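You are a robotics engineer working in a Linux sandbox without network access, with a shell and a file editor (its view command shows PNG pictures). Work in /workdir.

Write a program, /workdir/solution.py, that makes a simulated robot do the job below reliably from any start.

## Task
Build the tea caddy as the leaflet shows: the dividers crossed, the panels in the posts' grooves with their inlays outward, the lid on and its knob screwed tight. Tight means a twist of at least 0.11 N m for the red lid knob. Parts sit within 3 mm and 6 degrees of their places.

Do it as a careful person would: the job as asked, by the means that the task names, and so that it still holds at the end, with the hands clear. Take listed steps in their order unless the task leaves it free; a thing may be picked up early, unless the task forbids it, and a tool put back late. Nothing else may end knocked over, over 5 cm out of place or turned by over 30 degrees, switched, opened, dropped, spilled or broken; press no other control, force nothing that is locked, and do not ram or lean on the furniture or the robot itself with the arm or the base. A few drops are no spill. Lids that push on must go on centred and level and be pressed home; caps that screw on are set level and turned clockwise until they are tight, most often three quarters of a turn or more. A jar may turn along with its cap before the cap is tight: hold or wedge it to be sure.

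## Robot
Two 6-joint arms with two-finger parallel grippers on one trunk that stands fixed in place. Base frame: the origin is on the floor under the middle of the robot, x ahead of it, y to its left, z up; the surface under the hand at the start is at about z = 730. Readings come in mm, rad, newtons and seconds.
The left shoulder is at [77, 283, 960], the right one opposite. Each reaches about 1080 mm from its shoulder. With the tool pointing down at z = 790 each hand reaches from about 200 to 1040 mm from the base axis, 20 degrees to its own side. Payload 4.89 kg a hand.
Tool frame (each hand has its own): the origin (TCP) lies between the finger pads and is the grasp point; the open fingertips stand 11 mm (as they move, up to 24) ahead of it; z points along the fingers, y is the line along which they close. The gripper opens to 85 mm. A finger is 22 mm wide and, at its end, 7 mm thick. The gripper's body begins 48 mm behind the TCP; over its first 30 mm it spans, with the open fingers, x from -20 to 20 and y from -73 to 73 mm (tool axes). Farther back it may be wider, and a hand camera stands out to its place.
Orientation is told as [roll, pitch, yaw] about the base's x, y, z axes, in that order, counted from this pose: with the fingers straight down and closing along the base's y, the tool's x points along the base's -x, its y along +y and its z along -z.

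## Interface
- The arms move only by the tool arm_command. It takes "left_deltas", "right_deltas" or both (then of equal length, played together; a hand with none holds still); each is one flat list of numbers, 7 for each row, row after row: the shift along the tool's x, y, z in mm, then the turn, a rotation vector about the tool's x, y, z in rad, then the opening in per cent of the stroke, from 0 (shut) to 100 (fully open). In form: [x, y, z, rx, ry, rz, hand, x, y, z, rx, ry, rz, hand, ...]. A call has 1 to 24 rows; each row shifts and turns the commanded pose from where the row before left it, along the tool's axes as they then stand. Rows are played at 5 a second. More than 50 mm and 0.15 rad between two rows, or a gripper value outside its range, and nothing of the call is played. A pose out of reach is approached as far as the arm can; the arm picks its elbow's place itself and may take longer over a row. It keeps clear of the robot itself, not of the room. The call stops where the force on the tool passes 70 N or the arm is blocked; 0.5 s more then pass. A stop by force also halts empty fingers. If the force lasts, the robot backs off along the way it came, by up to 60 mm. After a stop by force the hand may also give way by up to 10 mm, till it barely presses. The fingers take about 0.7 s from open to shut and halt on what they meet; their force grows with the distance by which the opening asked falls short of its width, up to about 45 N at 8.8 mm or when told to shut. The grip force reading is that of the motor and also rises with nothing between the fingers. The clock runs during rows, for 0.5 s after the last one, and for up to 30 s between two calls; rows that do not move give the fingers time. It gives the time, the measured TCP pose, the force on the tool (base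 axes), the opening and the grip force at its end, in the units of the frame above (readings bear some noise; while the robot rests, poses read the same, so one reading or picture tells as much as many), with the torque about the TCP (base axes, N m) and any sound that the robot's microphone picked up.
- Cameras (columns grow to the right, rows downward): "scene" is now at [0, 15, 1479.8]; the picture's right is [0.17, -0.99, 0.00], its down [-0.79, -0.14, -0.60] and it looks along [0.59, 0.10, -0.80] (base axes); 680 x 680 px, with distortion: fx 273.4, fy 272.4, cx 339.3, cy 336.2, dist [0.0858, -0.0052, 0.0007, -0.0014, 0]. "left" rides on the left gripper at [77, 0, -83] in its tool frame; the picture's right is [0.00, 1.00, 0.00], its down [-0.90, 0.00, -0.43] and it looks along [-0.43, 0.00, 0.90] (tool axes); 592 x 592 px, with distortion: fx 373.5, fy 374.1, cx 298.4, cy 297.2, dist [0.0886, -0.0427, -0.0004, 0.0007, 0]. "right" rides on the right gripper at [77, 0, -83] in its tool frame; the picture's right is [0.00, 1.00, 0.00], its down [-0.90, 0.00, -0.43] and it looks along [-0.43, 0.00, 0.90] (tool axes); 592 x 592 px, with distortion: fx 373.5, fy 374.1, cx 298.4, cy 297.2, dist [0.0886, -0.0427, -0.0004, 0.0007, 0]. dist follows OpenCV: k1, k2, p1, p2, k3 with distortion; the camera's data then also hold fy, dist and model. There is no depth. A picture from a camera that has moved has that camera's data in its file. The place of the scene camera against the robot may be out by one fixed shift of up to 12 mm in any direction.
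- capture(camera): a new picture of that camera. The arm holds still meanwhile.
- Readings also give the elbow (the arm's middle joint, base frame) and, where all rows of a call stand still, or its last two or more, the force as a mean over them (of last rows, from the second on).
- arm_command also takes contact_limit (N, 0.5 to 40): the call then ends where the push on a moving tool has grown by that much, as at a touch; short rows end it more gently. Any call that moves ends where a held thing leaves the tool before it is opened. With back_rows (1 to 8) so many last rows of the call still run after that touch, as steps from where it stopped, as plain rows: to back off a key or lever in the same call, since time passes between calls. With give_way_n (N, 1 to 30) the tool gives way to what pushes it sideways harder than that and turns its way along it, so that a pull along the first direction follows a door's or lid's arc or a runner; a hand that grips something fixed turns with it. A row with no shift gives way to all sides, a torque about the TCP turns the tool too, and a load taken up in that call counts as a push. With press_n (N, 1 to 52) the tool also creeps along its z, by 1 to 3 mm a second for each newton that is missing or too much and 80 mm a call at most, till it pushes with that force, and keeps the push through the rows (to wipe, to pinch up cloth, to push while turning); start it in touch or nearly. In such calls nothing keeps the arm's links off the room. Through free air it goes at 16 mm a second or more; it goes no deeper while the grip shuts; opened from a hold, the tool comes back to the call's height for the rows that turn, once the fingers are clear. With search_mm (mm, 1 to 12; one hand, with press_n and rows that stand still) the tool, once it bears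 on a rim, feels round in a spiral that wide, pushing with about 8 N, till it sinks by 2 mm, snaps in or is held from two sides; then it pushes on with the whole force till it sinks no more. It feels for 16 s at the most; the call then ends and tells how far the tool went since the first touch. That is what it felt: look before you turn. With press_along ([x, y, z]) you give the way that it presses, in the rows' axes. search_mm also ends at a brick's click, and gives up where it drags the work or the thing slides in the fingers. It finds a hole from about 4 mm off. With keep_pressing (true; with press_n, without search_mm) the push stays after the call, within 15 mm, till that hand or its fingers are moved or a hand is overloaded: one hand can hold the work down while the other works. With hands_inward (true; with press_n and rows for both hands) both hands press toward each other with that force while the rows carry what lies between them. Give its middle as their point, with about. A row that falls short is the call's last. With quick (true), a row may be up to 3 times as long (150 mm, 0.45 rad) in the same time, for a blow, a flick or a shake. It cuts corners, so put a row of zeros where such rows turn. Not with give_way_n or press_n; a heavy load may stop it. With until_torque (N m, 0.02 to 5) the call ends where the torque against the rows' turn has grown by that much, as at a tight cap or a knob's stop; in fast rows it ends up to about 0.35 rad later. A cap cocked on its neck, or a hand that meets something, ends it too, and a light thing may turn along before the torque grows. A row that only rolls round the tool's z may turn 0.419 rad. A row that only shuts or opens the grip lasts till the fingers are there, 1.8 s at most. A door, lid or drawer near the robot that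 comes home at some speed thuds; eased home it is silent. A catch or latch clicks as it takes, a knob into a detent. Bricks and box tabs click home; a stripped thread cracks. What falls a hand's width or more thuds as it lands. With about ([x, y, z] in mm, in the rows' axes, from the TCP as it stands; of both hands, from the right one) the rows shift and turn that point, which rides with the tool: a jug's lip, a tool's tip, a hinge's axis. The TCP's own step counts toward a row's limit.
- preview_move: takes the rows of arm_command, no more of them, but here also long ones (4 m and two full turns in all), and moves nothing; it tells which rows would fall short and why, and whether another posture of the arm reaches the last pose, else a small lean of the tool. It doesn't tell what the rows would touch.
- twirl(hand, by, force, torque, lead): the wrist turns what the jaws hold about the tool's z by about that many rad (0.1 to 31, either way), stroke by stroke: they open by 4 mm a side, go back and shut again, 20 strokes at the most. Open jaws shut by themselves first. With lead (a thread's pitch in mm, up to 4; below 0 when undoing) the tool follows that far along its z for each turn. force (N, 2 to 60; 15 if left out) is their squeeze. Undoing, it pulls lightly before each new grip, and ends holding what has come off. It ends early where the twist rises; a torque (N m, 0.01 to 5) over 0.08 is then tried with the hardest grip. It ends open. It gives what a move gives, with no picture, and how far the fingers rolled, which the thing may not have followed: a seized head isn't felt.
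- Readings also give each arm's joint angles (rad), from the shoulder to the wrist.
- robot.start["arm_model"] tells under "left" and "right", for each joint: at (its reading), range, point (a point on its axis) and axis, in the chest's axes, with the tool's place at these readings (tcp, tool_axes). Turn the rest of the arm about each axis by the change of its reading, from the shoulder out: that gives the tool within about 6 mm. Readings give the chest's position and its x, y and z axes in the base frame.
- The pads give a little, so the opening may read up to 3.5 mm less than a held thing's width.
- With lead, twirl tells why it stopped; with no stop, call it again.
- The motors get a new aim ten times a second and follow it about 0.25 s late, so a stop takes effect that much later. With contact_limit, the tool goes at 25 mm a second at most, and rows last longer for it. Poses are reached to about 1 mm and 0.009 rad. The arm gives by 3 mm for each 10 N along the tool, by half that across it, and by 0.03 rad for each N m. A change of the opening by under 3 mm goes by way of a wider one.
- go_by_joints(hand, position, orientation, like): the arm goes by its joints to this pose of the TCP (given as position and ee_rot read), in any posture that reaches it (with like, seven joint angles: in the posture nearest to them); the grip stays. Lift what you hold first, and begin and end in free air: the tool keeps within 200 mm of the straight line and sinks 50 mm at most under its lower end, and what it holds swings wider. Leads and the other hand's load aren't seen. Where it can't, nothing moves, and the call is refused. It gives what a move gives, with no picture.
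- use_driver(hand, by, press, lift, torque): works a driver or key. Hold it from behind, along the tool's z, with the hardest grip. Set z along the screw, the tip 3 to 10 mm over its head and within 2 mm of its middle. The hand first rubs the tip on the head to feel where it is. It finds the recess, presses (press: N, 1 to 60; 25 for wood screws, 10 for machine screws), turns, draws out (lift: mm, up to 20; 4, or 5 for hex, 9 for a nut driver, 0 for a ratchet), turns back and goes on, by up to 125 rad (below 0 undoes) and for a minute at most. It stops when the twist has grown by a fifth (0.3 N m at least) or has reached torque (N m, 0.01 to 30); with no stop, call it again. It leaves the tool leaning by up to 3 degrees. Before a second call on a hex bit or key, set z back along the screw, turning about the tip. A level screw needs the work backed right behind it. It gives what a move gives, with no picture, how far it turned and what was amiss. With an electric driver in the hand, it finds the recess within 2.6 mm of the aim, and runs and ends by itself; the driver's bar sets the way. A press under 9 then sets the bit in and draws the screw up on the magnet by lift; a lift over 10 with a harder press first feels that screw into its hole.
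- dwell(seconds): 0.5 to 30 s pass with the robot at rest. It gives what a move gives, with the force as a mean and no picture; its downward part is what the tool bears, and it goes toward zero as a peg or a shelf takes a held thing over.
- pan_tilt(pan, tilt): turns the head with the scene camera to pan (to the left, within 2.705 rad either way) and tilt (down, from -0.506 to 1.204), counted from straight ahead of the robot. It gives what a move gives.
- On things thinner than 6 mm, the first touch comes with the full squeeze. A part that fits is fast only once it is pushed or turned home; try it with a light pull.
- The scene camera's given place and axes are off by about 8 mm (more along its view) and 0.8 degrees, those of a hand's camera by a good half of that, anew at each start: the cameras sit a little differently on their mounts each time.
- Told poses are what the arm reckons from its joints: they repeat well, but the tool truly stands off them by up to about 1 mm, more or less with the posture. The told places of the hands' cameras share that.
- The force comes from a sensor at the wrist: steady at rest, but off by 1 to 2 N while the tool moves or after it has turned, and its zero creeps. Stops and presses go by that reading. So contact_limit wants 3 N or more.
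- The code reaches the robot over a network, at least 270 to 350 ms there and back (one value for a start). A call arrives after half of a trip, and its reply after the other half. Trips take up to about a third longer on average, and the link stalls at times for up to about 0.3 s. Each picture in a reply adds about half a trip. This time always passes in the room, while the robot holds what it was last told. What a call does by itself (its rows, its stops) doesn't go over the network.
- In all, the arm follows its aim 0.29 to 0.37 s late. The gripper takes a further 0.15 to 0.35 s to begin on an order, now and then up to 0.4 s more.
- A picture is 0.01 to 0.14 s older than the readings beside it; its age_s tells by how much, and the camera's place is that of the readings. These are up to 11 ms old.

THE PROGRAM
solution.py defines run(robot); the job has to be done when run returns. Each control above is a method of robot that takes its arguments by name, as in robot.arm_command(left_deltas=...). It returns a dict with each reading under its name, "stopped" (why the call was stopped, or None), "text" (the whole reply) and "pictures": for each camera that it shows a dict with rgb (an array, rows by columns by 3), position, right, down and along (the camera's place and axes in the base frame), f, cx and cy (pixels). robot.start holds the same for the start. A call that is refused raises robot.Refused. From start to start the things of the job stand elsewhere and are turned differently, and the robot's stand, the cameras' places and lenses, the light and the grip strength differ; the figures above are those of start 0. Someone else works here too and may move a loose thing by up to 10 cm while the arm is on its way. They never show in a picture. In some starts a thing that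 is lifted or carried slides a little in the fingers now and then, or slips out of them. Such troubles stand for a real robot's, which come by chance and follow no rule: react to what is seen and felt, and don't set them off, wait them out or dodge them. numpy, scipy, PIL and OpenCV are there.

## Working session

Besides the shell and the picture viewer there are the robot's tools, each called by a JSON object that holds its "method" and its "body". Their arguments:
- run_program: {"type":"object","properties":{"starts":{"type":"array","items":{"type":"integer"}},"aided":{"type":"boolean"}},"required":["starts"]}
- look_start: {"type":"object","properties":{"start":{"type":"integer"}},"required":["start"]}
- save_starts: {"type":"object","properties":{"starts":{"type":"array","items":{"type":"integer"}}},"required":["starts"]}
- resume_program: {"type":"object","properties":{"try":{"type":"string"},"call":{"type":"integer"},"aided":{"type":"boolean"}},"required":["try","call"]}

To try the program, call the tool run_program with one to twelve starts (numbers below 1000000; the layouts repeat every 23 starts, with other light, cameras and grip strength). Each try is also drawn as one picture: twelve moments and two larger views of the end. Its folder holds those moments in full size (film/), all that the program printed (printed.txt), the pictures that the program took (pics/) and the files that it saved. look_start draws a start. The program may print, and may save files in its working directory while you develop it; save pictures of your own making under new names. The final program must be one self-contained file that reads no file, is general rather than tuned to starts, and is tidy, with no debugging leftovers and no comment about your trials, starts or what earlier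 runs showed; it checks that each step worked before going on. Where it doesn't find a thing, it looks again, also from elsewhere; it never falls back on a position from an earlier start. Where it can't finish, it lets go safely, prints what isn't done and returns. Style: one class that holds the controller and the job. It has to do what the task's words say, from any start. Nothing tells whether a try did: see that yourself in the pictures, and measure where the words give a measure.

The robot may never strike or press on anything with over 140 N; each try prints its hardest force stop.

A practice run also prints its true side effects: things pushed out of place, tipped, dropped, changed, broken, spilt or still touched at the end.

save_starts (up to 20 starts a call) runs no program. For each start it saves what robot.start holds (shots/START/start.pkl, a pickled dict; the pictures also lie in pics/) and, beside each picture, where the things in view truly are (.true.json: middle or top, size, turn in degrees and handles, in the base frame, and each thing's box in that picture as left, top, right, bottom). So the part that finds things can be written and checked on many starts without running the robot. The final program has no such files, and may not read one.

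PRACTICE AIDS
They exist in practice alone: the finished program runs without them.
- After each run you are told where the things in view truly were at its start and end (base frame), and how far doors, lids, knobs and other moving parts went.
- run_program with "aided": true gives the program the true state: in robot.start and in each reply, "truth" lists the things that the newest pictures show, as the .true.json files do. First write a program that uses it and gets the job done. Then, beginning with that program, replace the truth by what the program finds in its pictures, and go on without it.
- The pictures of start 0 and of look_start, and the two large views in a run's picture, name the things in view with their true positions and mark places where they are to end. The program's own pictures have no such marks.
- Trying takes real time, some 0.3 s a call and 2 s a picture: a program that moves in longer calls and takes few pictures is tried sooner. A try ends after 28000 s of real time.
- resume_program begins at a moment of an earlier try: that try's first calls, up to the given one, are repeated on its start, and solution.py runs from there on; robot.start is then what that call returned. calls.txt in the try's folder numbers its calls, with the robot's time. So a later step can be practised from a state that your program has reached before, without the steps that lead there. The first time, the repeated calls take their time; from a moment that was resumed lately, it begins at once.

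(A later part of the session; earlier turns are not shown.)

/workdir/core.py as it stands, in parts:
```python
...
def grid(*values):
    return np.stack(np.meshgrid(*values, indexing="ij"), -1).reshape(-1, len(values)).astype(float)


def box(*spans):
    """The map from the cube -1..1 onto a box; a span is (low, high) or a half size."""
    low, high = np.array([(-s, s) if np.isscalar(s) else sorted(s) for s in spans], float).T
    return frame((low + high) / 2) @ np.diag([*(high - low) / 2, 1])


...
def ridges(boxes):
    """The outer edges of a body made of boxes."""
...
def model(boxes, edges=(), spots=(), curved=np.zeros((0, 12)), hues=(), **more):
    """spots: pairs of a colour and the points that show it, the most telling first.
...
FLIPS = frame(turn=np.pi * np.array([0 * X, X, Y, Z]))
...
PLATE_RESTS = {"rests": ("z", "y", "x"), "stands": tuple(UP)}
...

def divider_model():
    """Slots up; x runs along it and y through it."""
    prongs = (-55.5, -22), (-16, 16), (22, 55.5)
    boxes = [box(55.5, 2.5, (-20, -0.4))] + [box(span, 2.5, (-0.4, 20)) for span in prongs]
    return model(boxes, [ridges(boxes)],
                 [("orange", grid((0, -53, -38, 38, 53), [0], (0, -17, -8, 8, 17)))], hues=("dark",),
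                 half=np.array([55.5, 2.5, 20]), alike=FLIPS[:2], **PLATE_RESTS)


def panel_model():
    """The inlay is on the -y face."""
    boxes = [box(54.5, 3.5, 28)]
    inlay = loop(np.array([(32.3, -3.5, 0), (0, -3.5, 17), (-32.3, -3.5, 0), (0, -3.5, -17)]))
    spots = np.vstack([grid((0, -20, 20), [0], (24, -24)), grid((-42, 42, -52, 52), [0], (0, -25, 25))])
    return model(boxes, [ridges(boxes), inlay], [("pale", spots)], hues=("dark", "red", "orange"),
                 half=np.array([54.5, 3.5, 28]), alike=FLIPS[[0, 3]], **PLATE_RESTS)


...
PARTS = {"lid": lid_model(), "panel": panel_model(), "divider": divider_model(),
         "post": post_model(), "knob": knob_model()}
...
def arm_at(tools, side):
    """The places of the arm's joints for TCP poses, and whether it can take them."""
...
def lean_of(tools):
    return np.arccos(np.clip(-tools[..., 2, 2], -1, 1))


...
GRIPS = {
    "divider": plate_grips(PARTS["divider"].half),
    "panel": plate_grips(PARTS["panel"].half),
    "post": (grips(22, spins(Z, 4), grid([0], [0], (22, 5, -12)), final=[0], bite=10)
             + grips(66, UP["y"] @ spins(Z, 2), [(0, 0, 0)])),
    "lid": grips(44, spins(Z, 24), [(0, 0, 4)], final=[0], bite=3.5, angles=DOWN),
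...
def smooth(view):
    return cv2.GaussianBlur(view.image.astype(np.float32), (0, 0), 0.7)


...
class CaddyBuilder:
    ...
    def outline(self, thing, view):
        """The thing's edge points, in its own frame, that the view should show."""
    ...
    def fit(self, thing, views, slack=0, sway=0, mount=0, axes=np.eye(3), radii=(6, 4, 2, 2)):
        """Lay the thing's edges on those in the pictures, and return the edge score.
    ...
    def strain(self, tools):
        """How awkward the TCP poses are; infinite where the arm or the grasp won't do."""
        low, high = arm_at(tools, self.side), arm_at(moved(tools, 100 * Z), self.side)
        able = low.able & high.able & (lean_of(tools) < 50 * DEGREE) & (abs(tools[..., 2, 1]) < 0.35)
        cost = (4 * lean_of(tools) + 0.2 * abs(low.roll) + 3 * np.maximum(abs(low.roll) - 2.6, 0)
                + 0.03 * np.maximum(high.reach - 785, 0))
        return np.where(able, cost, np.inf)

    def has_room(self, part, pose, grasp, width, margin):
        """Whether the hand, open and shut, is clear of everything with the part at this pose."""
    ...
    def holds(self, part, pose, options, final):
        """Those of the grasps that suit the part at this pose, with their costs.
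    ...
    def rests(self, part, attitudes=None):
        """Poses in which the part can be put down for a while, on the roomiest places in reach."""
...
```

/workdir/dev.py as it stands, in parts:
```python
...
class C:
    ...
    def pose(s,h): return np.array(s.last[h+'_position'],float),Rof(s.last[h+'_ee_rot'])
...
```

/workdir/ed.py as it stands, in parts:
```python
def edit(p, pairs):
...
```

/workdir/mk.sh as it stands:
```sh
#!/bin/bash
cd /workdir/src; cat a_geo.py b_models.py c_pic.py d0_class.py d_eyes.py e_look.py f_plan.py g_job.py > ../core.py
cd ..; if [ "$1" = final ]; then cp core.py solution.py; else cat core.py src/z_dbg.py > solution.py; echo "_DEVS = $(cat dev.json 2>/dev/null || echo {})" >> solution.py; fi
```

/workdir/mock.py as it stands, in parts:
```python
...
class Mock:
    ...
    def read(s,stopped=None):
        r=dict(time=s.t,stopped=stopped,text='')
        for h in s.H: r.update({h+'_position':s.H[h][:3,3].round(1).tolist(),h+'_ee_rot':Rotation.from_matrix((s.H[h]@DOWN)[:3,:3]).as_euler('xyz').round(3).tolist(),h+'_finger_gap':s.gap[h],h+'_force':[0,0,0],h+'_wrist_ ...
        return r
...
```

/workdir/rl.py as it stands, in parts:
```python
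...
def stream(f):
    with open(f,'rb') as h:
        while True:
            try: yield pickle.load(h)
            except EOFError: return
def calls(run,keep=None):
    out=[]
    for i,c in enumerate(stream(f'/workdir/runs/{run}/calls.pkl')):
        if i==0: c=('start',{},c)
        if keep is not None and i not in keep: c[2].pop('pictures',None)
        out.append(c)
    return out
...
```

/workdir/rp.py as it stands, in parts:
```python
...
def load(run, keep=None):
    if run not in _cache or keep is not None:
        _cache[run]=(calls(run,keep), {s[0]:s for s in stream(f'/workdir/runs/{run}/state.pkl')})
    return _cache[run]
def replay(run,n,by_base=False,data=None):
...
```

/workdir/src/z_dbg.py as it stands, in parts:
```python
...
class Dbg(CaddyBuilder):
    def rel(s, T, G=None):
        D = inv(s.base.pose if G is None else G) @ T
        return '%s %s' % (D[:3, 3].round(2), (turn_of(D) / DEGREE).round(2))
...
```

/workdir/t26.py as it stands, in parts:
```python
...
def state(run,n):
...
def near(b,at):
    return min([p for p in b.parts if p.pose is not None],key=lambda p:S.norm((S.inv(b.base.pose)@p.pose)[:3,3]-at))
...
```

```bash
cd /workdir; cat src/d_eyes.py
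```

```text
    # ------------------------------------------------------------ seeing

    def make_view(self, picture, mount):
        axes = np.array([picture["right"], picture["down"], picture["along"]]).T
        told = frame(picture["position"], turn_of(axes))
        lens = Record(f=picture["f"], fy=picture.get("fy", picture["f"]), cx=picture["cx"],
                      cy=picture["cy"], dist=tuple(picture.get("dist", np.zeros(5))))
        return Record(image=np.asarray(picture["rgb"], np.uint8), lens=lens, told=told,
                      pose=told @ frame(mount[:3], mount[3:]), sway=np.zeros(6),
                      fingers=np.zeros((0, 4, 4)))

    def grade(self, view):
        """Sort the picture's pixels into colours, with the work board as the grey card."""
        points = placed(self.base.pose, grid(np.arange(-380, 400, 20), np.arange(-90, 180, 20),
                                             [BOARD_TOP]))
        pixels = project(view, points)
        bare = in_picture(view, pixels)
        bare[bare] = ~hidden(np.vstack([self.solids(), view.fingers]), view.pose[:3, 3], points[bare])
        if bare.sum() >= 20:
            self.board_tint = np.median(tint(sample(view.image, pixels[None, bare])[0]), 0)
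        view.votes = colour_votes(view.image, self.board_tint)

    def others(self, *without):
        """The things on the table whose place is known."""
        return [thing for thing in (self.base, self.leaflet, *self.parts)
                if thing.pose is not None and not any(thing is other for other in without)]

    def solids(self, *without):
        """The boxes of the table, the board, the board's fittings and the things, in this order."""
        return np.vstack([self.base.pose @ JIG.boxes]
                         + [thing.pose @ thing.shape.boxes for thing in self.others(*without)])

    def polls(self, thing, views):
        """The views' colour votes, without those that the other things explain."""
        hues = JIG.hues + [other.shape.hues for other in self.others(thing) for _ in other.shape.boxes]
        return [poll(view, np.vstack([self.solids(thing), view.fingers]),
                     hues + [palette(*COLOURS)] * len(view.fingers)) for view in views]

    def outline(self, thing, view):
        """The thing's edge points, in its own frame, that the view should show."""
        eye, shape = view.pose[:3, 3], thing.shape
        sight = placed(inv(thing.pose), eye[None]) - shape.curved[:, :3]
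        rim = dot(sight, shape.curved[:, 6:9]) * dot(sight, shape.curved[:, 9:]) < 0
        edges = np.vstack([shape.edges, shape.curved[rim, :6]])
        points = placed(thing.pose, edges[:, :3])
        pixels = project(view, points)
        shown = in_picture(view, pixels)
        boxes = np.vstack([self.solids(thing), thing.pose @ shape.boxes, view.fingers])
        shown[shown] = ~hidden(boxes, eye, points[shown])
        return edges[shown][np.unique(pixels[shown] // 2 @ (1, 1000), return_index=True)[1]]

    def fit(self, thing, views, slack=0, sway=0, mount=0, axes=np.eye(3), radii=(6, 4, 2, 2)):
        """Lay the thing's edges on those in the pictures, and return the edge score.

        slack, sway and mount are the expected errors (3 shifts, 3 turns) of the thing's pose along
        the axes, of each view's pose and of the camera's mount; what has none stays as it is.
        thing.seen then tells whether the pictures bear the thing out.
        """
        start = thing.pose
        spread = np.concatenate([np.zeros(6) + s for s in [slack, mount] + [sway] * len(views)])
        state = np.concatenate([np.zeros(6), self.mount] + [view.sway for view in views])
        shown = [(i, view, smooth(view), edges) for i, view in enumerate(views)
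                 if len(edges := self.outline(thing, view))]
        for radius in radii if shown else ():
            slopes, offsets, trust = [], [], []
            for i, view, image, edges in shown:
                points = placed(thing.pose, edges[:, :3])
                pixels, normals = edge_pixels(view, thing.pose, edges)
                pull = dot(project(view, points + 0.1 * np.eye(3)[:, None]) - pixels, normals).T / 0.1
                own, seen = (np.hstack([pull @ turn, np.cross(points - pivot[:3, 3], pull) @ turn])
                             for pivot, turn in ((thing.pose, axes), (view.pose, view.pose[:3, :3])))
                slope = np.zeros((len(edges), len(state)))
                slope[:, :6], slope[:, 6:12], slope[:, 12 + 6 * i:18 + 6 * i] = own, -seen, -seen
                slopes.append(slope * spread)
                for store, found in zip((offsets, trust), nearest_edges(image, pixels, normals, radius)):
                    store.append(found)
            slopes, offsets, trust = np.vstack(slopes), np.hstack(offsets), np.hstack(trust)
            prior = np.divide(state, spread, out=np.zeros_like(state), where=spread > 0)
            step = np.zeros_like(state)
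            for scale in (radius, radius / 2, radius / 3, radius / 3):
                weighted = slopes.T * trust / (1 + ((offsets - slopes @ step) / scale) ** 2) ** 2
                step = np.linalg.solve(weighted @ slopes + np.eye(len(state)), weighted @ offsets - prior)
            state = state + step * spread
            thing.pose, self.mount = moved(start, axes @ state[:3], axes @ state[3:6]), state[6:12]
            if np.any(sway):
                for view, own_sway in zip(views, state[12:].reshape(-1, 6)):
                    view.sway = own_sway
                    view.pose = view.told @ frame(*np.split(self.mount + own_sway, 2))
        score = sum(edge_score(view, image, thing.pose[None], edges)[0] for _, view, image, edges in shown)
        thing.quality = (score - 5) / (1 + sum(len(edges) for *_, edges in shown))
        thing.seen = thing.quality > 0.08
        return score

    def climb(self, score, pose, spread, axes=np.eye(3), rounds=5, count=250):
        """Random search for the best scoring pose near the given one."""
        for shrink in 0.6 ** np.arange(rounds):
            steps = self.random.normal(size=(count, 6)) * spread * shrink
            steps[0] = 0
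            tries = moved(pose, steps[:, :3] @ axes.T, steps[:, 3:] @ axes.T)
            scores = score(tries)
            pose = tries[scores.argmax()]
        return pose, scores.max()

    def board_in(self, view):
        """Rough pose of the base in a scene picture, or None: green felt, dark rim, grey board."""
        def tints(points):
            pixels = project(view, points)
            return tint(sample(view.image, pixels)), in_picture(view, pixels)

        def score(poses):
            found, valid = tints(placed(poses, spots))
            errors = found - expected
            errors = (errors - np.median(errors, 1, keepdims=True)) / (0.4, 0.08, 0.08)
            return (valid / (1 + dot(errors, errors))).mean(1)

        xs = np.linspace(-385, 385, 12)
        swatches = {"green": grid((-30, 0, 30), (-30, 0, 30), [5]),
                    "dark": placed(spins(Z, 4), grid([66], (-66, -22, 22), [0])).reshape(-1, 3),
                    "board": grid(xs, (-98, 176), [BOARD_TOP]),
                    "pale": grid(xs, (-130, 210), [TABLE_TOP])}
        spots = np.vstack(list(swatches.values()))
        expected = np.array([COLOURS[name][name == "pale"] for name in swatches for _ in swatches[name]])
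        places = grid(np.arange(250, 1150, 12), np.arange(-800, 800, 12), [SURFACE - TABLE_TOP])
        felt, valid = tints(places[:, None] + swatches["green"])
        redder = tints(places[:, None] + swatches["dark"])[0][..., 1].mean(1) - felt[..., 1].mean(1)
        tries = products(frame(places[np.argsort(-redder * valid.all(1))[:60]]), spins(Z, 72))
        pose, quality = self.climb(score, tries[score(tries).argmax()], (6, 6, 0, 0, 0, 0.03))
        return pose if quality > 0.3 else None

    def sight_base(self, view):
        """Set the view's pose by the base in it, and return where the view first put the base."""
        def score(poses):
            return colour_score(BASE, poses, polls)

        before, polls = view.pose, [poll(view, view.fingers)]
        tries = moved(self.base.pose, grid(np.arange(-60, 61, 5), np.arange(-60, 61, 5), [0]))
        seen, quality = self.climb(score, tries[score(tries).argmax()], (4, 4, 3, 0, 0, 0.04))
        if quality < 0.3:
            return None
        view.pose = self.base.pose @ inv(seen) @ view.pose
        offset = inv(view.told) @ view.pose
        view.sway = np.hstack([offset[:3, 3], turn_of(offset)]) - self.mount
        self.fit(self.base, [view], sway=[30] * 3 + [0.1] * 3, radii=(8, 5, 3))
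        return before @ inv(view.pose) @ self.base.pose

    def calibrate(self, views):
        """Fit the base's pose and the camera's mount to views from all round the base."""
        for slack, radii in (((30, 30, 5, 0, 0, 0.1), (3, 3, 2)), ((3, 3, 3, 0, 0, 0.01), (2, 2))):
            self.fit(self.base, views, slack, SWAY, [6] * 3 + [0.012] * 3, radii=radii)

    def find_leaflet(self, views):
        """The leaflet stands on the table behind the board."""
        def score(poses):
            return colour_score(LEAFLET, poses, polls)

        polls = [poll(view, view.fingers) for view in views]
        places = frame(grid(np.arange(-300, 301, 25), np.arange(200, 451, 15), [TABLE_TOP]))
        tries = self.base.pose @ products(places, frame(turn=np.outer(np.linspace(-0.6, 0.6, 13), Z)))
        pose, quality = self.climb(score, tries[score(tries).argmax()], (12, 8, 0, 0, 0, 0.05))
        if quality > 0.4:
            self.leaflet.pose = pose

    def ground(self, step):
        """Points on the table, the board and the base where a part's middle may rest."""
        places, points = grid(*[np.arange(*span, step) for span in TABLE]), []
        for spans, top in ((((-48, 48),) * 2, 5), (((-80, 80),) * 2, 0), (BOARD, BOARD_TOP),
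                           (TABLE, TABLE_TOP)):
            points.append(np.insert(places[beyond(spans, places) < 7], 2, top, axis=1))
            places = places[beyond(spans, places) > 0]
        return placed(self.base.pose, np.vstack(points))

    def rack_poses(self, part):
        """The poses in which the part stands in a rack of its kind."""
        if part.kind not in RACKS:
            return np.zeros((0, 4, 4))
        places = grid([RACKS[part.kind].x], RACK_ROWS, [BOARD_TOP + part.shape.half[2]])
        return self.base.pose @ frame(places)

    def search_racks(self, part, polls, near, within):
        """The pose in a rack at which the part's colours show best, if any."""
        poses = [pose for pose in self.rack_poses(part) if norm(pose[:2, 3] - near[:2]) < within]
        quality = colour_score(part.shape, np.reshape(poses, (-1, 4, 4)), polls)
        return [poses[i] for i in np.argsort(-quality)[:1] if quality[i] > 0.4]

    def search_ground(self, part, polls, near, within):
        """Poses in which the part's colours show, one for each way of resting on level ground."""
        def score(poses):
            return colour_score(shape, poses, polls)

        shape, ground, found = part.shape, self.ground(6), []
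        ground = ground[norm(ground[:, :2] - near[:2], axis=1) < within]
        if not len(ground):
            return []
        for rest in shape.rests:
            places = frame(ground + Z * (abs(UP[rest][2, :3]) @ shape.half))
            order = np.argsort(-colour_score(shape, places @ UP[rest], polls, slice(1)))
            tries = products(places[order[:300]], spins(Z, 24) @ UP[rest])
            found.append(self.climb(score, tries[score(tries).argmax()], (3, 3, 0, 0, 0, 0.12))[0])
        found = np.array(found)
        quality = score(found)
        apart = norm(found[:, :3, 3] - found[quality.argmax(), :3, 3], axis=1)
        rivals = (quality > max(quality.max() - 0.2, 0.4)) & (apart < 60)
        return [found[i] for i in np.argsort(-quality) if rivals[i]]

    def search_askew(self, part, polls, near, within):
        """Poses in which the part's colours show if it leans or lies on other things."""
        def score(poses):
            sunk = poses[:, 2, 3] - abs(poses[:, 2, :3]) @ shape.half < self.base.pose[2, 3] + TABLE_TOP - 2
            return coverage(shape, poses, polls) - 9 * sunk

        shape, ground, found = part.shape, self.ground(6), []
        ground = ground[norm(ground[:, :2] - near[:2], axis=1) < within]
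        places = frame(np.vstack([ground + height * Z for height in range(3, 90, 7)]))
        votes = colour_score(shape, places, polls, slice(1))
        places = places[np.argsort(-votes)[:min(np.sum(votes > 0), 1500)]]
        for _ in range(4 * bool(len(places))):
            tries = self.random.choice(places, 25000) @ self.random.choice(ATTITUDES, 25000)
            pose, _ = self.climb(score, tries[score(tries).argmax()], (5, 5, 5, 0.2, 0.2, 0.15), count=1500)
            if colour_score(shape, pose[None], polls)[0] > 0.25:
                found.append(pose)
        return found

    def settle(self, part, views, spread, slack, axes=np.eye(3), count=200, ceiling=np.inf):
        """Measure a part whose pose is known to about the spread; return its edge score."""
        def score(poses):
            total = sum(edge_score(view, image, poses, edges, 1.5) for view, image, edges in shown)
            return np.where(poses[:, 2, 3] < ceiling, total, -np.inf)

        shown = [(view, smooth(view), self.outline(part, view)) for view in views]
        part.pose, _ = self.climb(score, part.pose, spread, axes, 4, count)
        return self.fit(part, views, slack, axes=axes, radii=(4, 3, 2))

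    def track(self, part, view, slack, spread, axes=np.eye(3), ceiling=np.inf):
        """Measure a part that should be within the slack of its pose.

        Return whether it has clearly shifted instead, by something like the spread and with its
        middle no higher than the ceiling.
        """
        score = self.fit(part, [view], slack, axes=axes, radii=(4, 3, 2))
        steady = part.pose, part.seen
        gain = self.settle(part, [view], spread, slack, axes, 1200, ceiling) - score
        distance, angle = gap_between(part.pose, steady[0])
        shifted = gain > 3 + 0.03 * abs(score) and distance + 30 * angle > 1.3 and part.pose[2, 3] < ceiling
        if not shifted:
            part.pose, part.seen = steady
        return shifted

    def recognise(self, part, polls, poses):
        """Give the part the pose, of these and their look-alikes, that edges and colours bear out best.

        Unless it then stands clearly upright or flat, the fit is shaken out of false minima.
        """
        def rated(score):
            gap = clearance(part.pose @ part.shape.boxes, solids, 5)
            colour = colour_score(part.shape, part.pose[None], polls)[0]
            score += 60 * coverage(part.shape, part.pose[None], polls)[0] - 3 * max(abs(gap) - 1, 0)
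            return Record(pose=part.pose, seen=part.seen and abs(gap) < 3 and colour > 0.1, score=score,
                          quality=part.quality)

        def better(best, other):
            return other if (other.seen, other.score) > (best.seen, best.score) else best

        part.pose, solids, half = poses[0], self.solids(part, self.leaflet), part.shape.half
        swing, lengthwise = 3 / half.max(), (*0.3 * half * (half == half.max()), 0, 0, 0)
        polls = sorted(polls, key=lambda poll: -len(self.outline(part, poll.view)))[:4]
        views, best = [poll.view for poll in polls], Record(seen=False, score=-np.inf)
        for part.pose in products(poses, part.shape.alike):
            spread = (1.5, 1.5, 0, 0, 0, 3 / half[0])
            if is_askew(part.pose):
                spread = (2, 2, 2, 0.1, 0.1, swing)
            best = better(best, rated(self.settle(part, views, spread, (3, 3, 2, 0.06, 0.06, 0.2))))
        for shake in np.linspace(2, 0.5, 40) if is_askew(best.pose) or not best.seen else ():
            alike = part.shape.alike[self.random.integers(len(part.shape.alike))]
            shift, turn = self.random.normal(size=(2, 3)) * shake
            part.pose = moved(best.pose, 2.5 * shift, 1.5 * swing * turn) @ alike
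            self.fit(part, views, (10, 10, 10, 0.3, 0.3, 0.3), radii=(10, 7, 5, 3))
            score = self.settle(part, views, lengthwise, (3, 3, 3, 0.1, 0.1, 0.1), part.pose[:3, :3], 20)
            best = better(best, rated(score))
        part.pose, part.seen, part.quality = best.pose, best.seen, best.quality

    def identify(self, part, views, within):
        """Find the part in the views, within a distance from where it was."""
        known, polls = part.pose, self.polls(part, views)
        searches = [self.search_racks, self.search_ground] + [self.search_askew] * (part is self.astray)
        poses = [pose for search in searches for pose in search(part, polls, known[:3, 3], within)]
        self.recognise(part, polls, poses + [known])
```

```bash
cd /workdir; export OMP_NUM_THREADS=1; cat > t27.py <<'EOF'
from t26 import *
b=state('017_start104',162); p=near(b,(360,78,-14)); print(rel(p.pose,b.base.pose),p.pose[:3,3],p.sure,p.misses)
o,g,c=b.holds(p,p.pose,S.GRIPS['divider'],False); print(len(o),np.isfinite(c).sum())
R=b.rests(p); onend=R[abs(R[:,2,0])>0.9]; print(len(onend))
for oo,gg,cc in zip(o,g,c):
    t=p.pose@gg
    if oo.anchor[0]==0: print(oo.width,'lean %.1f'%(S.lean_of(t)/S.DEGREE),cc,S.arm_at(t,1).roll/S.DEGREE,S.arm_at(t,1).reach,np.isfinite(b.strain(onend@gg)).sum(), b.has_room(p,p.pose,gg,oo.width,1.5))
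EOF
python3 t27.py; python3 rl.py 500 4 017_start106:109,111,113,115
```

```text
[360.02  77.99 -13.92] [-72.93  63.53 -63.41] [ 540.86 -115.1   741.62] False 0
70 30
144
40.0 lean 45.0 inf -179.7732109690018 824.0792484552439 66 True
40.0 lean 30.0 inf -179.7512255152632 755.1049686345212 0 True
40.0 lean 15.0 inf -179.73846158050543 681.7821275217038 0 True
40.0 lean 0.1 inf -179.73797736876713 608.7227262487376 0 True
40.0 lean 15.0 inf -179.75365719262246 542.3240707221943 0 True
40.0 lean 30.0 inf -179.7896905225713 489.7645431367998 0 True
40.0 lean 45.0 inf -179.8490956090549 459.71606956534606 63 True
40.0 lean 45.0 4.876269440363729 0.15090439094511415 459.73734737590587 66 False
40.0 lean 30.0 3.6014167483089006 0.21030947742868714 489.77182194475836 0 True
40.0 lean 15.0 2.2890324085454274 0.24634280737754133 542.3215635356021 0 True
40.0 lean 0.1 1.00967044730719 0.2620226312328705 608.7227262487376 0 True
40.0 lean 15.0 2.292124968516482 0.2615384194945631 681.7723187821024 0 True
40.0 lean 30.0 3.6045246159506945 0.2487744847368009 755.0960603074578 0 True
40.0 lean 45.0 inf 0.22678903099819403 824.0734574268494 63 True
```

View /workdir/m1.png

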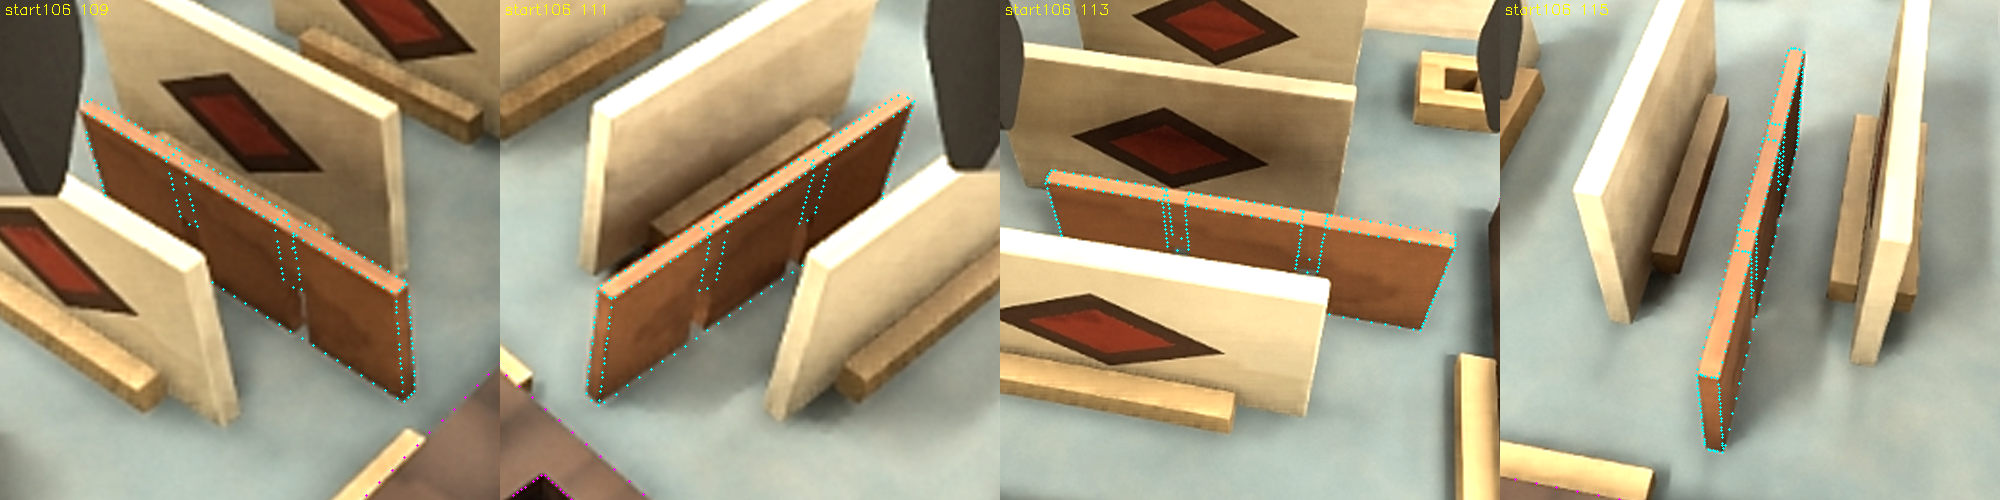

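```bash
cd /workdir; cat src/c_pic.py; cat t20.py
```

```text
# ---------------------------------------------------------------- pictures

def project(view, points):
    lens = view.lens
    seen = (points - view.pose[:3, 3]) @ view.pose[:3, :3]
    depth = np.maximum(seen[..., 2], 1)
    x, y = seen[..., 0] / depth, seen[..., 1] / depth
    k1, k2, p1, p2, k3 = lens.dist
    r = np.minimum(x * x + y * y, 2)
    bend = 1 + r * (k1 + r * (k2 + r * k3))
    return np.stack([lens.f * (x * bend + 2 * p1 * x * y + p2 * r + 2 * p2 * x * x) + lens.cx,
                     lens.fy * (y * bend + 2 * p2 * x * y + p1 * r + 2 * p1 * y * y) + lens.cy], -1)


def depth_of(view, points):
    return (points - view.pose[:3, 3]) @ view.pose[:3, 2]


def in_picture(view, pixels, border=4):
    return ((pixels > border) & (pixels < np.array(view.image.shape[1::-1]) - border - 1)).all(-1)


def sample(image, pixels):
    return cv2.remap(image, pixels.astype(np.float32), None, cv2.INTER_LINEAR,
                     borderMode=cv2.BORDER_REPLICATE)


def smooth(view):
    return cv2.GaussianBlur(view.image.astype(np.float32), (0, 0), 0.7)


def shrunk(image):
    return cv2.GaussianBlur(image, (0, 0), 0.9)[::2, ::2]


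def tint(rgb):
    red, green, blue = np.moveaxis(np.log(rgb.astype(np.float32) + 4), -1, 0)
    return np.stack([green, red - green, blue - green], -1)


def colour_votes(image, board_tint):
    """For each colour and each second pixel: from -1, surely not it, to 1.

    A pixel whose red is clipped may be redder than it shows, and glare counts as pale.
    """
    def misfit(shade):
        errors = tints - shade[:, None, None]
        errors[1, clipped] = np.maximum(errors[1, clipped], 0)
        return (errors ** 2).sum(0)

    small = shrunk(image)
    spread, clipped = np.float32([0.22, 0.05, 0.055]), small[..., 0] > 246
    tints = np.moveaxis((tint(small) - board_tint) / spread, -1, 0).copy()
    misfits = [np.min([misfit(shade) for shade in np.float32(shades) / spread], 0)
               for shades in COLOURS.values()]
    likely = (1 + np.array(misfits) / 4) ** -3.5
    votes = np.clip(2.5 * likely / (likely.max(0) + 1e-3) - 1, -1, 1)
    glare = clipped & (small[..., 1] > 222)
    votes[:, glare] = [[{"pale": 1, "paper": 0}.get(name, -1)] for name in COLOURS]
    return votes.astype(np.float16)


@lru_cache
def sight_lines(size, f, fy, cx, cy, dist):
    """The rays of each second pixel, in the camera's frame."""
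    pixels = 2 * grid(*map(range, size))[:, None, ::-1]
    flat = cv2.undistortPoints(pixels, np.array([[f, 0, cx], [0, fy, cy], [0, 0, 1]]), np.array(dist))
    return np.float32([*flat[:, 0].T, np.ones(len(flat))]).reshape(3, *size)


def render(view, boxes):
    """For each second pixel: the depth of the nearest box, and its number or -1."""
    size = view.votes.shape[1:]
    rays, points = sight_lines(size, **vars(view.lens)), placed(boxes, grid(*[(-1, 0, 1)] * 3))
    depth, number = np.full(size, 1e4, np.float32), np.full(size, -1)
    ahead, pixels = depth_of(view, points) > 5, project(view, points)[..., ::-1] / 2
    for i in np.flatnonzero(ahead.any(1)):
        window = np.s_[:, :]
        if ahead[i].all():
            ends = np.clip([pixels[i].min(0) - 1, pixels[i].max(0) + 3], 0, size).astype(int)
            window = tuple(map(slice, *ends))
        to_cube = np.float32(inv(boxes[i]) @ view.pose)
        found = crossing(to_cube[:3, 3, None, None], np.tensordot(to_cube[:3, :3], rays[:, *window], 1))
        nearer = found < depth[window]
        depth[window][nearer], number[window][nearer] = found[nearer], i
    return depth, number


def poll(view, boxes, hues=None):
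    """A view's colour votes and the depth of the boxes in it, which hide what lies behind them.

    Where hues gives each box's colours, no vote counts for these, nor any beside the boxes.
    The first box is then the pale table, on which only what is paler still counts a little.
    """
    depth, number = render(view, boxes)
    patch, votes = np.ones((3, 3), np.uint8), view.votes
    if hues is not None:
        explained = np.vstack([hues, palette(*COLOURS)]).astype(np.uint8)[number]
        votes = np.where(np.moveaxis(cv2.dilate(explained, patch), -1, 0) & (votes > 0), 0, votes)
        if (table := number == 0).any():
            tints, pale = tint(shrunk(view.image)[table]), list(COLOURS).index("pale")
            paler = np.clip((tints - np.median(tints, 0)) @ (2, -10, 0) - 0.25, 0, 0.5)
            votes[pale, table] = np.minimum(view.votes[pale, table], paler)
    return Record(view=view, votes=votes, depth=cv2.erode(depth, patch))


def cast_votes(shape, poses, poll, spots=slice(None)):
    """The votes for the shape's spots at each pose."""
    points = placed(poses, shape.spots[spots])
    pixels = project(poll.view, points)
    rows, columns = np.clip(pixels[..., ::-1] / 2 + 0.5, 0, np.array(poll.depth.shape) - 1).astype(int).T
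    shown = in_picture(poll.view, pixels) & (depth_of(poll.view, points) < poll.depth[rows, columns].T + 4)
    return poll.votes[shape.colours[spots], rows.T, columns.T] * np.float32(shown)


def colour_score(shape, poses, polls, spots=slice(None)):
    """How well the polls show the shape at each pose: 1 at best."""
    cast = np.array([cast_votes(shape, poses, poll, spots) for poll in polls])
    return cast.sum((0, 2)) / (abs(cast).sum((0, 2)) + 0.4 * cast.shape[2])


def coverage(shape, poses, polls):
    """How much of the pictures the shape's colours explain at each pose."""
    total = 0
    for poll in polls:
        sight = ((poll.view.pose[:3, 3] - poses[:, None, :3, 3]) @ poses[:, :3, :3])[:, 0]
        total = total + abs(unit(sight)) @ (1 / shape.half) * cast_votes(shape, poses, poll).mean(1)
    return total / np.sum(1 / shape.half)


def edge_pixels(view, poses, edges):
    """Where edge points fall in the picture, and the normals of the edges there."""
    pixels = project(view, placed(poses, edges[:, :3]))
    along = unit(project(view, placed(poses, edges[:, :3] + 0.2 * edges[:, 3:])) - pixels)
    return pixels, along[..., ::-1] * (-1, 1)


def contrast(one_side, other_side):
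    """The step between two colours, 1 for a clear edge."""
    return norm(one_side - other_side, axis=-1) / (4 + 0.05 * norm(one_side + other_side, axis=-1))


def edge_score(view, image, poses, edges, width=1.0):
    """For each pose, the edge points that the picture bears out, less a toll for every point."""
    if not len(edges):
        return np.zeros(len(poses))
    pixels, normals = edge_pixels(view, poses, edges)
    step = contrast(sample(image, pixels + width * normals), sample(image, pixels - width * normals))
    return (step / (step + 0.6) - 0.35).sum(-1)


def nearest_edges(image, pixels, normals, radius):
    """Offset along each normal to the best edge within the radius, and the trust in it."""
    offsets = np.arange(-radius - 1, radius + 1.1, 0.5)
    across = pixels[:, None] + offsets[:, None] * normals[:, None]
    along = normals[:, None, ::-1] * (-1, 1)
    profile = sum(sample(image, across + k * along) for k in (-1, 0, 1)) / 3
    slope = norm(profile[:, 2:] - profile[:, :-2], axis=-1)
    before, here, after, offsets = slope[:, :-2], slope[:, 1:-1], slope[:, 2:], offsets[2:-2]
    strength = np.minimum(2 * contrast(profile[:, 3:-1], profile[:, 1:-3]), 2)
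    strength *= (here >= before) & (here >= after)
    best = np.arange(len(pixels)), (strength * np.exp(-(offsets / radius) ** 2)).argmax(1)
    peak = 0.25 * (before - after)[best] / np.minimum((before - 2 * here + after)[best], -1e-6)
    return offsets[best[1]] + np.clip(peak, -0.5, 0.5), np.clip(strength[best] - 0.2, 0, 1)


"""benchmark of find on real pictures: python3 t20.py [seeds] [case numbers]"""
from rp import *
from core import *
import time, json
CASES=[tuple(c) for c in json.load(open('cases.json'))]
def setup(run,ns,kind):
    D=load(run,set(ns)); b,_=replay(run,ns[-1],False,D); views=[]; truth=[]
    for n in ns:
        b2,v=replay(run,n,False,D); views.append(v); truth+=b2.truth or []
    return b,views,truth
def astray(b,kind,v):
    def off(p):
        if p.pose is None: return 1e4
        d=p.pose[:3,3]-v.pose[:3,3]; return norm(np.cross(d,v.pose[:3,2]))
    return min([p for p in b.parts if p.kind==kind and not p.step],key=off)
def stats(b,p,views):
    O=[b.outline(p,v) for v in views]; n=sum(map(len,O)); q=sum(edge_score(v,smooth(v),p.pose[None],o)[0] for v,o in zip(views,O))/max(n,1)
    P=b.polls(p,views); return 'n%d q%.2f c%.2f v%.2f'%(n,q,colour_score(p.shape,p.pose[None],P)[0],coverage(p.shape,p.pose[None],P)[0])
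if __name__=='__main__':
    seeds=int(sys.argv[1]) if len(sys.argv)>1 else 3; ims=[]
    for i,(run,ns,kind,at,within) in enumerate(CASES):
        if len(sys.argv)>2 and str(i) not in sys.argv[2:]: continue
        b,views,truth=setup(run,ns,kind); at=np.array(at,float); p=astray(b,kind,views[-1]); known=p.pose; b.astray=p; out=[]; t=time.time()
        for seed in range(seeds):
            b.random=np.random.default_rng(seed); p.pose=known
            b.identify(p,views,within)
            e=norm(p.pose[:3,3]-at); out.append('%s%.1f'%('' if p.seen else '!',e))
        print(i,run[2:].replace('start',''),ns,kind,'guess off %.0f:'%norm((known[:3,3]-at)[:2]),' '.join(out),stats(b,p,views),'%.1fs'%((time.time()-t)/seeds),flush=True)
        for v in views[-2:]: ims.append(tile(v.image,project(v,placed(p.pose,b.outline(p,v)[:,:3])),266,'%d #%d'%(i,v.n),gain=1.2))
    sheet(ims,'m1.png',6)
```

```bash
cd /workdir; cat rl.py | head -40; cat ed.py; cat src/a_geo.py; du -sh runs; df -h . | tail -1
```

```text
import pickle,sys,os
import numpy as np,cv2
from PIL import Image
def stream(f):
    with open(f,'rb') as h:
        while True:
            try: yield pickle.load(h)
            except EOFError: return
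def calls(run,keep=None):
    out=[]
    for i,c in enumerate(stream(f'/workdir/runs/{run}/calls.pkl')):
        if i==0: c=('start',{},c)
        if keep is not None and i not in keep: c[2].pop('pictures',None)
        out.append(c)
    return out
def pic(c): return list(c[2]['pictures'].values())[0]
def sheet(ims,f,cols):
    h=max(i.shape[0] for i in ims); w=max(i.shape[1] for i in ims); M=np.zeros((h*((len(ims)+cols-1)//cols),w*cols,3),np.uint8)
    for i,im in enumerate(ims): M[i//cols*h:i//cols*h+im.shape[0],i%cols*w:i%cols*w+im.shape[1]]=im
    Image.fromarray(M).save(f)
def tile(rgb,U,size,label,full=False,gain=1.5,B=None):
    if full or U is None or not len(U): c=np.array([296,296]); r=296
    else: c=(U.min(0)+U.max(0))/2; r=np.ptp(U,axis=0).max()/2+25
    s=size/(2*r); M=np.array([[-s,0,size/2+s*c[0]],[0,-s,size/2+s*c[1]]]); im=cv2.warpAffine(cv2.convertScaleAbs(rgb,alpha=gain),M,(size,size),flags=cv2.INTER_CUBIC)
    for P,col in((B,(255,0,255)),(U,(0,255,255))):
        if P is not None:
            for u in P@M[:,:2].T+M[:,2]: cv2.circle(im,tuple(np.round(u).astype(int)),1 if s>1.5 else 0,col,-1)
    cv2.putText(im,label,(4,14),0,.5,(255,255,0),1); return im
if __name__=='__main__':
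    size,cols=int(sys.argv[1]),int(sys.argv[2]); ims=[]
    for a in sys.argv[3:]:
        run,ns=a.split(':'); ns=ns.split(','); C=calls(run,{int(n.rstrip('f')) for n in ns}); F={}
        for f in stream(f'/workdir/runs/{run}/fits.pkl'):
            for n,kind,U,B in f: F[n]=U,B
        for n in ns:
            k=int(n.rstrip('f')); U,B=F.get(k,(None,None)); ims.append(tile(pic(C[k])['rgb'],U,size,run[4:]+' '+n,n[-1]=='f',B=B))
    sheet(ims,'/workdir/m1.png',cols)
def edit(p, pairs):
    p='/workdir/src/'+p; s=open(p).read()
    for a,b in pairs:
        if isinstance(a,tuple):
            i=s.index(a[0]); j=s.index(a[1],i) if a[1] else len(s); s=s[:i]+b+s[j:]
        else:
            assert s.count(a)==1,(p,a,s.count(a)); s=s.replace(a,b)
    open(p,'w').write(s)
"""Build the tea caddy of the leaflet with one arm and the camera on its hand.

Every thing is a box model with a 4x4 pose in the robot's base frame (mm, rad). Things are found
by their colours and measured by their edges; grasps are searched against the same models.
"""
from functools import lru_cache
from itertools import islice, product
from types import SimpleNamespace as Record

import cv2
import numpy as np
from numpy.linalg import inv, norm
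from scipy.spatial.transform import Rotation

X, Y, Z = np.eye(3)
QUARTER = np.pi / 2
DEGREE = np.pi / 180


# ---------------------------------------------------------------- geometry

def frame(at=(0, 0, 0), turn=(0, 0, 0)):
    """Poses from places and rotation vectors; either may be a stack."""
    at, turn = np.broadcast_arrays(np.asarray(at, float), np.asarray(turn, float))
    pose = np.tile(np.eye(4), at.shape[:-1] + (1, 1))
    turns = Rotation.from_rotvec(turn.reshape(-1, 3).copy()).as_matrix()
    pose[..., :3, :3] = turns.reshape(at.shape + (3,))
    pose[..., :3, 3] = at
    return pose


def spins(axis, count):
    """Turns about an axis in even steps round the circle."""
    return frame(turn=np.outer(np.arange(count) * 2 * np.pi / count, axis))


def products(first, second):
    """Every pose of one stack followed by every pose of another."""
    return (np.reshape(first, (-1, 1, 4, 4)) @ np.reshape(second, (-1, 4, 4))).reshape(-1, 4, 4)


def turn_of(matrix):
    return Rotation.from_matrix(matrix[..., :3, :3]).as_rotvec()


def placed(pose, points):
    return points @ np.swapaxes(pose[..., :3, :3], -1, -2) + pose[..., None, :3, 3]


def moved(pose, shift=(0, 0, 0), turn=(0, 0, 0)):
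    """A pose shifted, and turned about its own origin, along the base's axes."""
    result = frame(pose[..., :3, 3] + shift, turn)
    result[..., :3, :3] = result[..., :3, :3] @ pose[..., :3, :3]
    return result


def gap_between(first, second):
    """Distance and angle from one pose to another."""
    return norm(first[:3, 3] - second[:3, 3]), norm(turn_of(inv(first) @ second))


def is_askew(pose):
    """Whether none of the pose's axes is plumb."""
    return abs(pose[2, :3]).max() < np.cos(2 * DEGREE)


def unit(vectors):
    return vectors / (norm(vectors, axis=-1, keepdims=True) + 1e-9)


def dot(first, second):
    return (first * second).sum(-1)


def grid(*values):
    return np.stack(np.meshgrid(*values, indexing="ij"), -1).reshape(-1, len(values)).astype(float)


def box(*spans):
    """The map from the cube -1..1 onto a box; a span is (low, high) or a half size."""
    low, high = np.array([(-s, s) if np.isscalar(s) else sorted(s) for s in spans], float).T
    return frame((low + high) / 2) @ np.diag([*(high - low) / 2, 1])


CORNERS = grid((-1, 1), (-1, 1), (-1, 1))


def heights(boxes):
    """Lowest and highest z of each box."""
    half = abs(boxes[..., 2, :3]).sum(-1)
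    return boxes[..., 2, 3] - half, boxes[..., 2, 3] + half


def inside(boxes, points):
    return (abs(placed(inv(boxes), points)) < 1).all(-1).any(0)


def beyond(spans, points):
    """How far points lie outside a rectangle; below 0 within it."""
    return (abs(points[..., :2] - np.mean(spans, 1)) - np.ptp(spans, 1) / 2).max(-1)


def crossing(start, way, half=1):
    """After how many ways a ray enters a box round the origin; infinite if it never does."""
    one, other = (-half - start) / (way + 1e-12), (half - start) / (way + 1e-12)
    enter, leave = np.minimum(one, other).max(0), np.maximum(one, other).min(0)
    return np.where(leave > np.maximum(enter, 0), enter, np.inf)


def hidden(boxes, eye, points):
    """Which points lie behind or well inside a box as seen from the eye."""
    to_cube, core = inv(boxes), 1 - 0.25 / norm(boxes[:, None, :3, :3], axis=2)
    start = placed(to_cube, points)
    return (crossing(start.T, (placed(to_cube, eye[None]) - start).T, core.T) < 1).any(1)


def clearance(first, second, most=20.0):
    """Least gap between two sets of boxes, by separating axes; below 0 where they overlap."""
    size = [norm(boxes[:, :3, :3], axis=(1, 2)) for boxes in (first, second)]
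    apart = norm(first[:, None, :3, 3] - second[:, :3, 3], axis=-1)
    i, j = np.nonzero(apart < size[0][:, None] + size[1] + most)
    a, b = np.swapaxes(first[i, :3, :3], 1, 2), np.swapaxes(second[j, :3, :3], 1, 2)
    axes = unit(np.hstack([a, b, np.cross(a[:, :, None], b[:, None]).reshape(-1, 9, 3)]))
    spread = abs(axes @ np.swapaxes(np.hstack([a, b]), 1, 2)).sum(-1)
    gaps = abs(dot(axes, (first[i, :3, 3] - second[j, :3, 3])[:, None])) - spread
    return np.where(spread > 0.1, gaps, -np.inf).max(1).min(initial=most)


8.2G	runs
/dev/vda        252G  9.8G   72G  12% /
```

```bash
cd /workdir; export OMP_NUM_THREADS=1; cp -r src src_v5; cp core.py core_v5.py; python3 - <<'EOF'
from ed import edit
edit('b_models.py',[(("def divider_model","def panel_model"),'''def divider_model():
    """Slots up; x runs along it and y through it. Both long sides get edge points alike."""
    spans = (-55.5, -22), (-22, -16), (-16, 16), (16, 22), (22, 55.5)
    prongs = [box(span, 2.5, (-0.4, 20)) for span in spans[::2]]
    return model([box(55.5, 2.5, (-20, -0.4)), *prongs],
                 [ridges([box(span, 2.5, (-20, -0.4)) for span in spans] + prongs)],
                 [("orange", grid((0, -53, -38, 38, 53), [0], (0, -17, -8, 8, 17)))], hues=("dark",),
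                 half=np.array([55.5, 2.5, 20]), alike=FLIPS[:2], **PLATE_RESTS)


''')])
EOF
./mk.sh; cat > t28.py <<'EOF'
"""flip margins of dividers, old and new edges"""
from rp import *
from core import *
import core_v5 as O
def views_of(run):
    St={s[0]:s for s in stream(f'/workdir/runs/{run}/state.pkl')}; last=None
    for n,c in enumerate(stream(f'/workdir/runs/{run}/calls.pkl')):
        if n==0: last=('start',{},c); continue
        if c[0]!='capture': last=c; continue
        if n in St and n>31 and c[1]['camera']!='scene':
            yield n,St,{n:c,n-1:last}
if __name__=='__main__':
  for run in sys.argv[1:]:
    res=[]
    for n,St,C in views_of(run):
        if n>260: break
        b,v=replay(run,n,False,(C,St)); im=smooth(v)
        for p in b.parts:
            if p.kind!='divider' or p.pose is None or p is b.held or abs(p.pose[2,2])<0.99: continue
            T=[t for t in b.truth if 'divider' in t['name'] and norm(p.pose[:3,3]-t['centre'])<3.5 and t['tilt'] in(0,180)]
            if not T or norm(p.pose[:3,3]-v.pose[:3,3])>330: continue
            keep=p.pose
            if (p.pose[2,2]>0)!=(T[0]['tilt']==0): p.pose=p.pose@FLIPS[1]
            true=p.pose; out=[]
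            if len(b.outline(p,v))<60: p.pose=keep; continue
            for shape in (O.PARTS['divider'],PARTS['divider']):
                p.shape=shape; sc=[]
                for a in FLIPS[:2]:
                    p.pose=true@a; sc.append(b.fit(p,[v],(1,1,1,.01,.01,.02),radii=(3,2)))
                out.append(sc[0]-sc[1])
            res.append((n,T[0]['tilt'],*out)); p.pose=keep
    res=np.array(res)
    for t in (0,180):
        r=res[res[:,1]==t]
        print(run,t,len(r),'old',np.percentile(r[:,2],[0,10,50]).round(1),'neg',(r[:,2]<0).sum(),'new',np.percentile(r[:,3],[0,10,50]).round(1),'neg',(r[:,3]<0).sum(),flush=True)
EOF
python3 t28.py 017_start106 017_start101 & python3 t28.py 017_start103 017_start104; wait
```

```text
017_start106 0 34 old [ 0.9 15.5 31.8] neg 0 new [-3.2  9.  25.2] neg 2
017_start106 180 34 old [-6.2 -4.1  3.1] neg 12 new [ 4.9  7.3 24.3] neg 0
017_start103 0 48 old [ 1.2  9.3 22.4] neg 0 new [ 1.6  5.4 12.9] neg 0
017_start103 180 25 old [-14.5  -7.9   3. ] neg 9 new [ 4.5  6.3 13.3] neg 0
017_start104 0 23 old [16.9 20.1 31.2] neg 0 new [ 1.2 10.1 21.6] neg 0
017_start104 180 12 old [-11.8  -8.4  12. ] neg 3 new [ 4.   5.5 27. ] neg 0
017_start101 0 48 old [ 0.2 12.5 29.1] neg 0 new [-1.   3.9 20.3] neg 1
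017_start101 180 19 old [-13.8  -9.3  10.7] neg 6 new [ 0.2  1.6 17.7] neg 0
```

```bash
cd /workdir; export OMP_NUM_THREADS=1; cat > t29.py <<'EOF'
"""margins of the true alike in check views"""
from t28 import *
import re
for run in sys.argv[1:]:
    checks=[int(m) for m in re.findall(r'#(\d+) t\d+ cpu\d+ check',open(f'runs/{run}/log.txt').read())]; out=[]
    for n,St,C in views_of(run):
        if n not in checks: continue
        b,v=replay(run,n,True,(C,St))
        P=[p for p in b.parts if p.pose is not None and not p.step and p.kind in('divider','panel','post') and norm(p.pose[:2,3]-b.base.pose[:2,3])<90]
        if not P: continue
        p=P[0]; true=p.pose; sc=[]
        for a in p.shape.alike:
            p.pose=true@a; sc.append(b.fit(p,[v],(1,1,.4,.01,.01,.03),radii=(3,2)))
        out.append('%s %.0f'%(p.kind[:2],sc[0]-max(sc[1:])))
    print(run,', '.join(out),flush=True)
EOF
python3 t29.py 017_start106 017_start101 017_start108 $(ls runs | grep ^015 | head -3) & python3 t29.py 017_start103 017_start102 $(ls runs | grep ^014 | head -4); wait
```

```text
017_start106 di 10, di -10
017_start103 di 10, di 7, di 13, di 9, po 18, po 17, po 14, po 13, pa -19, pa 16, pa 15, pa 19
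017_start101 di 9, di 7, di 11, di 7, po 14, po 18, po 16, po 15, pa -20, pa -14, pa 19, pa -16
017_start102 di 15, di 13, di 9, di 12, po 15, po 14, po 14, po 15, pa 9, pa 6, pa 18, pa 4
017_start108 di 7, di 7, di 10, di 13, po 16, po 15, po 14, po 13, pa 20, pa -17, pa -23, pa 22
014_start50 di 11, di 12, di 11, di 10, po 16, po 16, po 15, po 15, pa 17, pa 18, pa -4, pa 5
015_start50 di 12, di 11, di 9, di 8, po 16, po 16, po 17, po 17, pa 21, pa 13, pa -10, pa 6
014_start51 di 12, di 8, di 13, di 11, po 16, po 18, po 14, po 13, pa 22, pa 14, pa -13, pa 21
015_start51 di 11, di 13, di 9, di 10, po 17, po 16, po 13, po 13, pa 12, pa 13, pa -18, pa 13
014_start53 di 10, di 9, di 8, di 2, po 13, po 17, po 15, po 13, pa -6, pa 0, pa 1, pa 0
015_start53 di 13, di 13, di 5, di 3, po 14, po 16, po 11, po 15, pa -8, pa 7, pa -0, pa 3
014_start55 di 15, di 15, di 5, di 1, po 13, po 18, po 15, po 15, pa 0, pa 2, pa 0, pa 5
```

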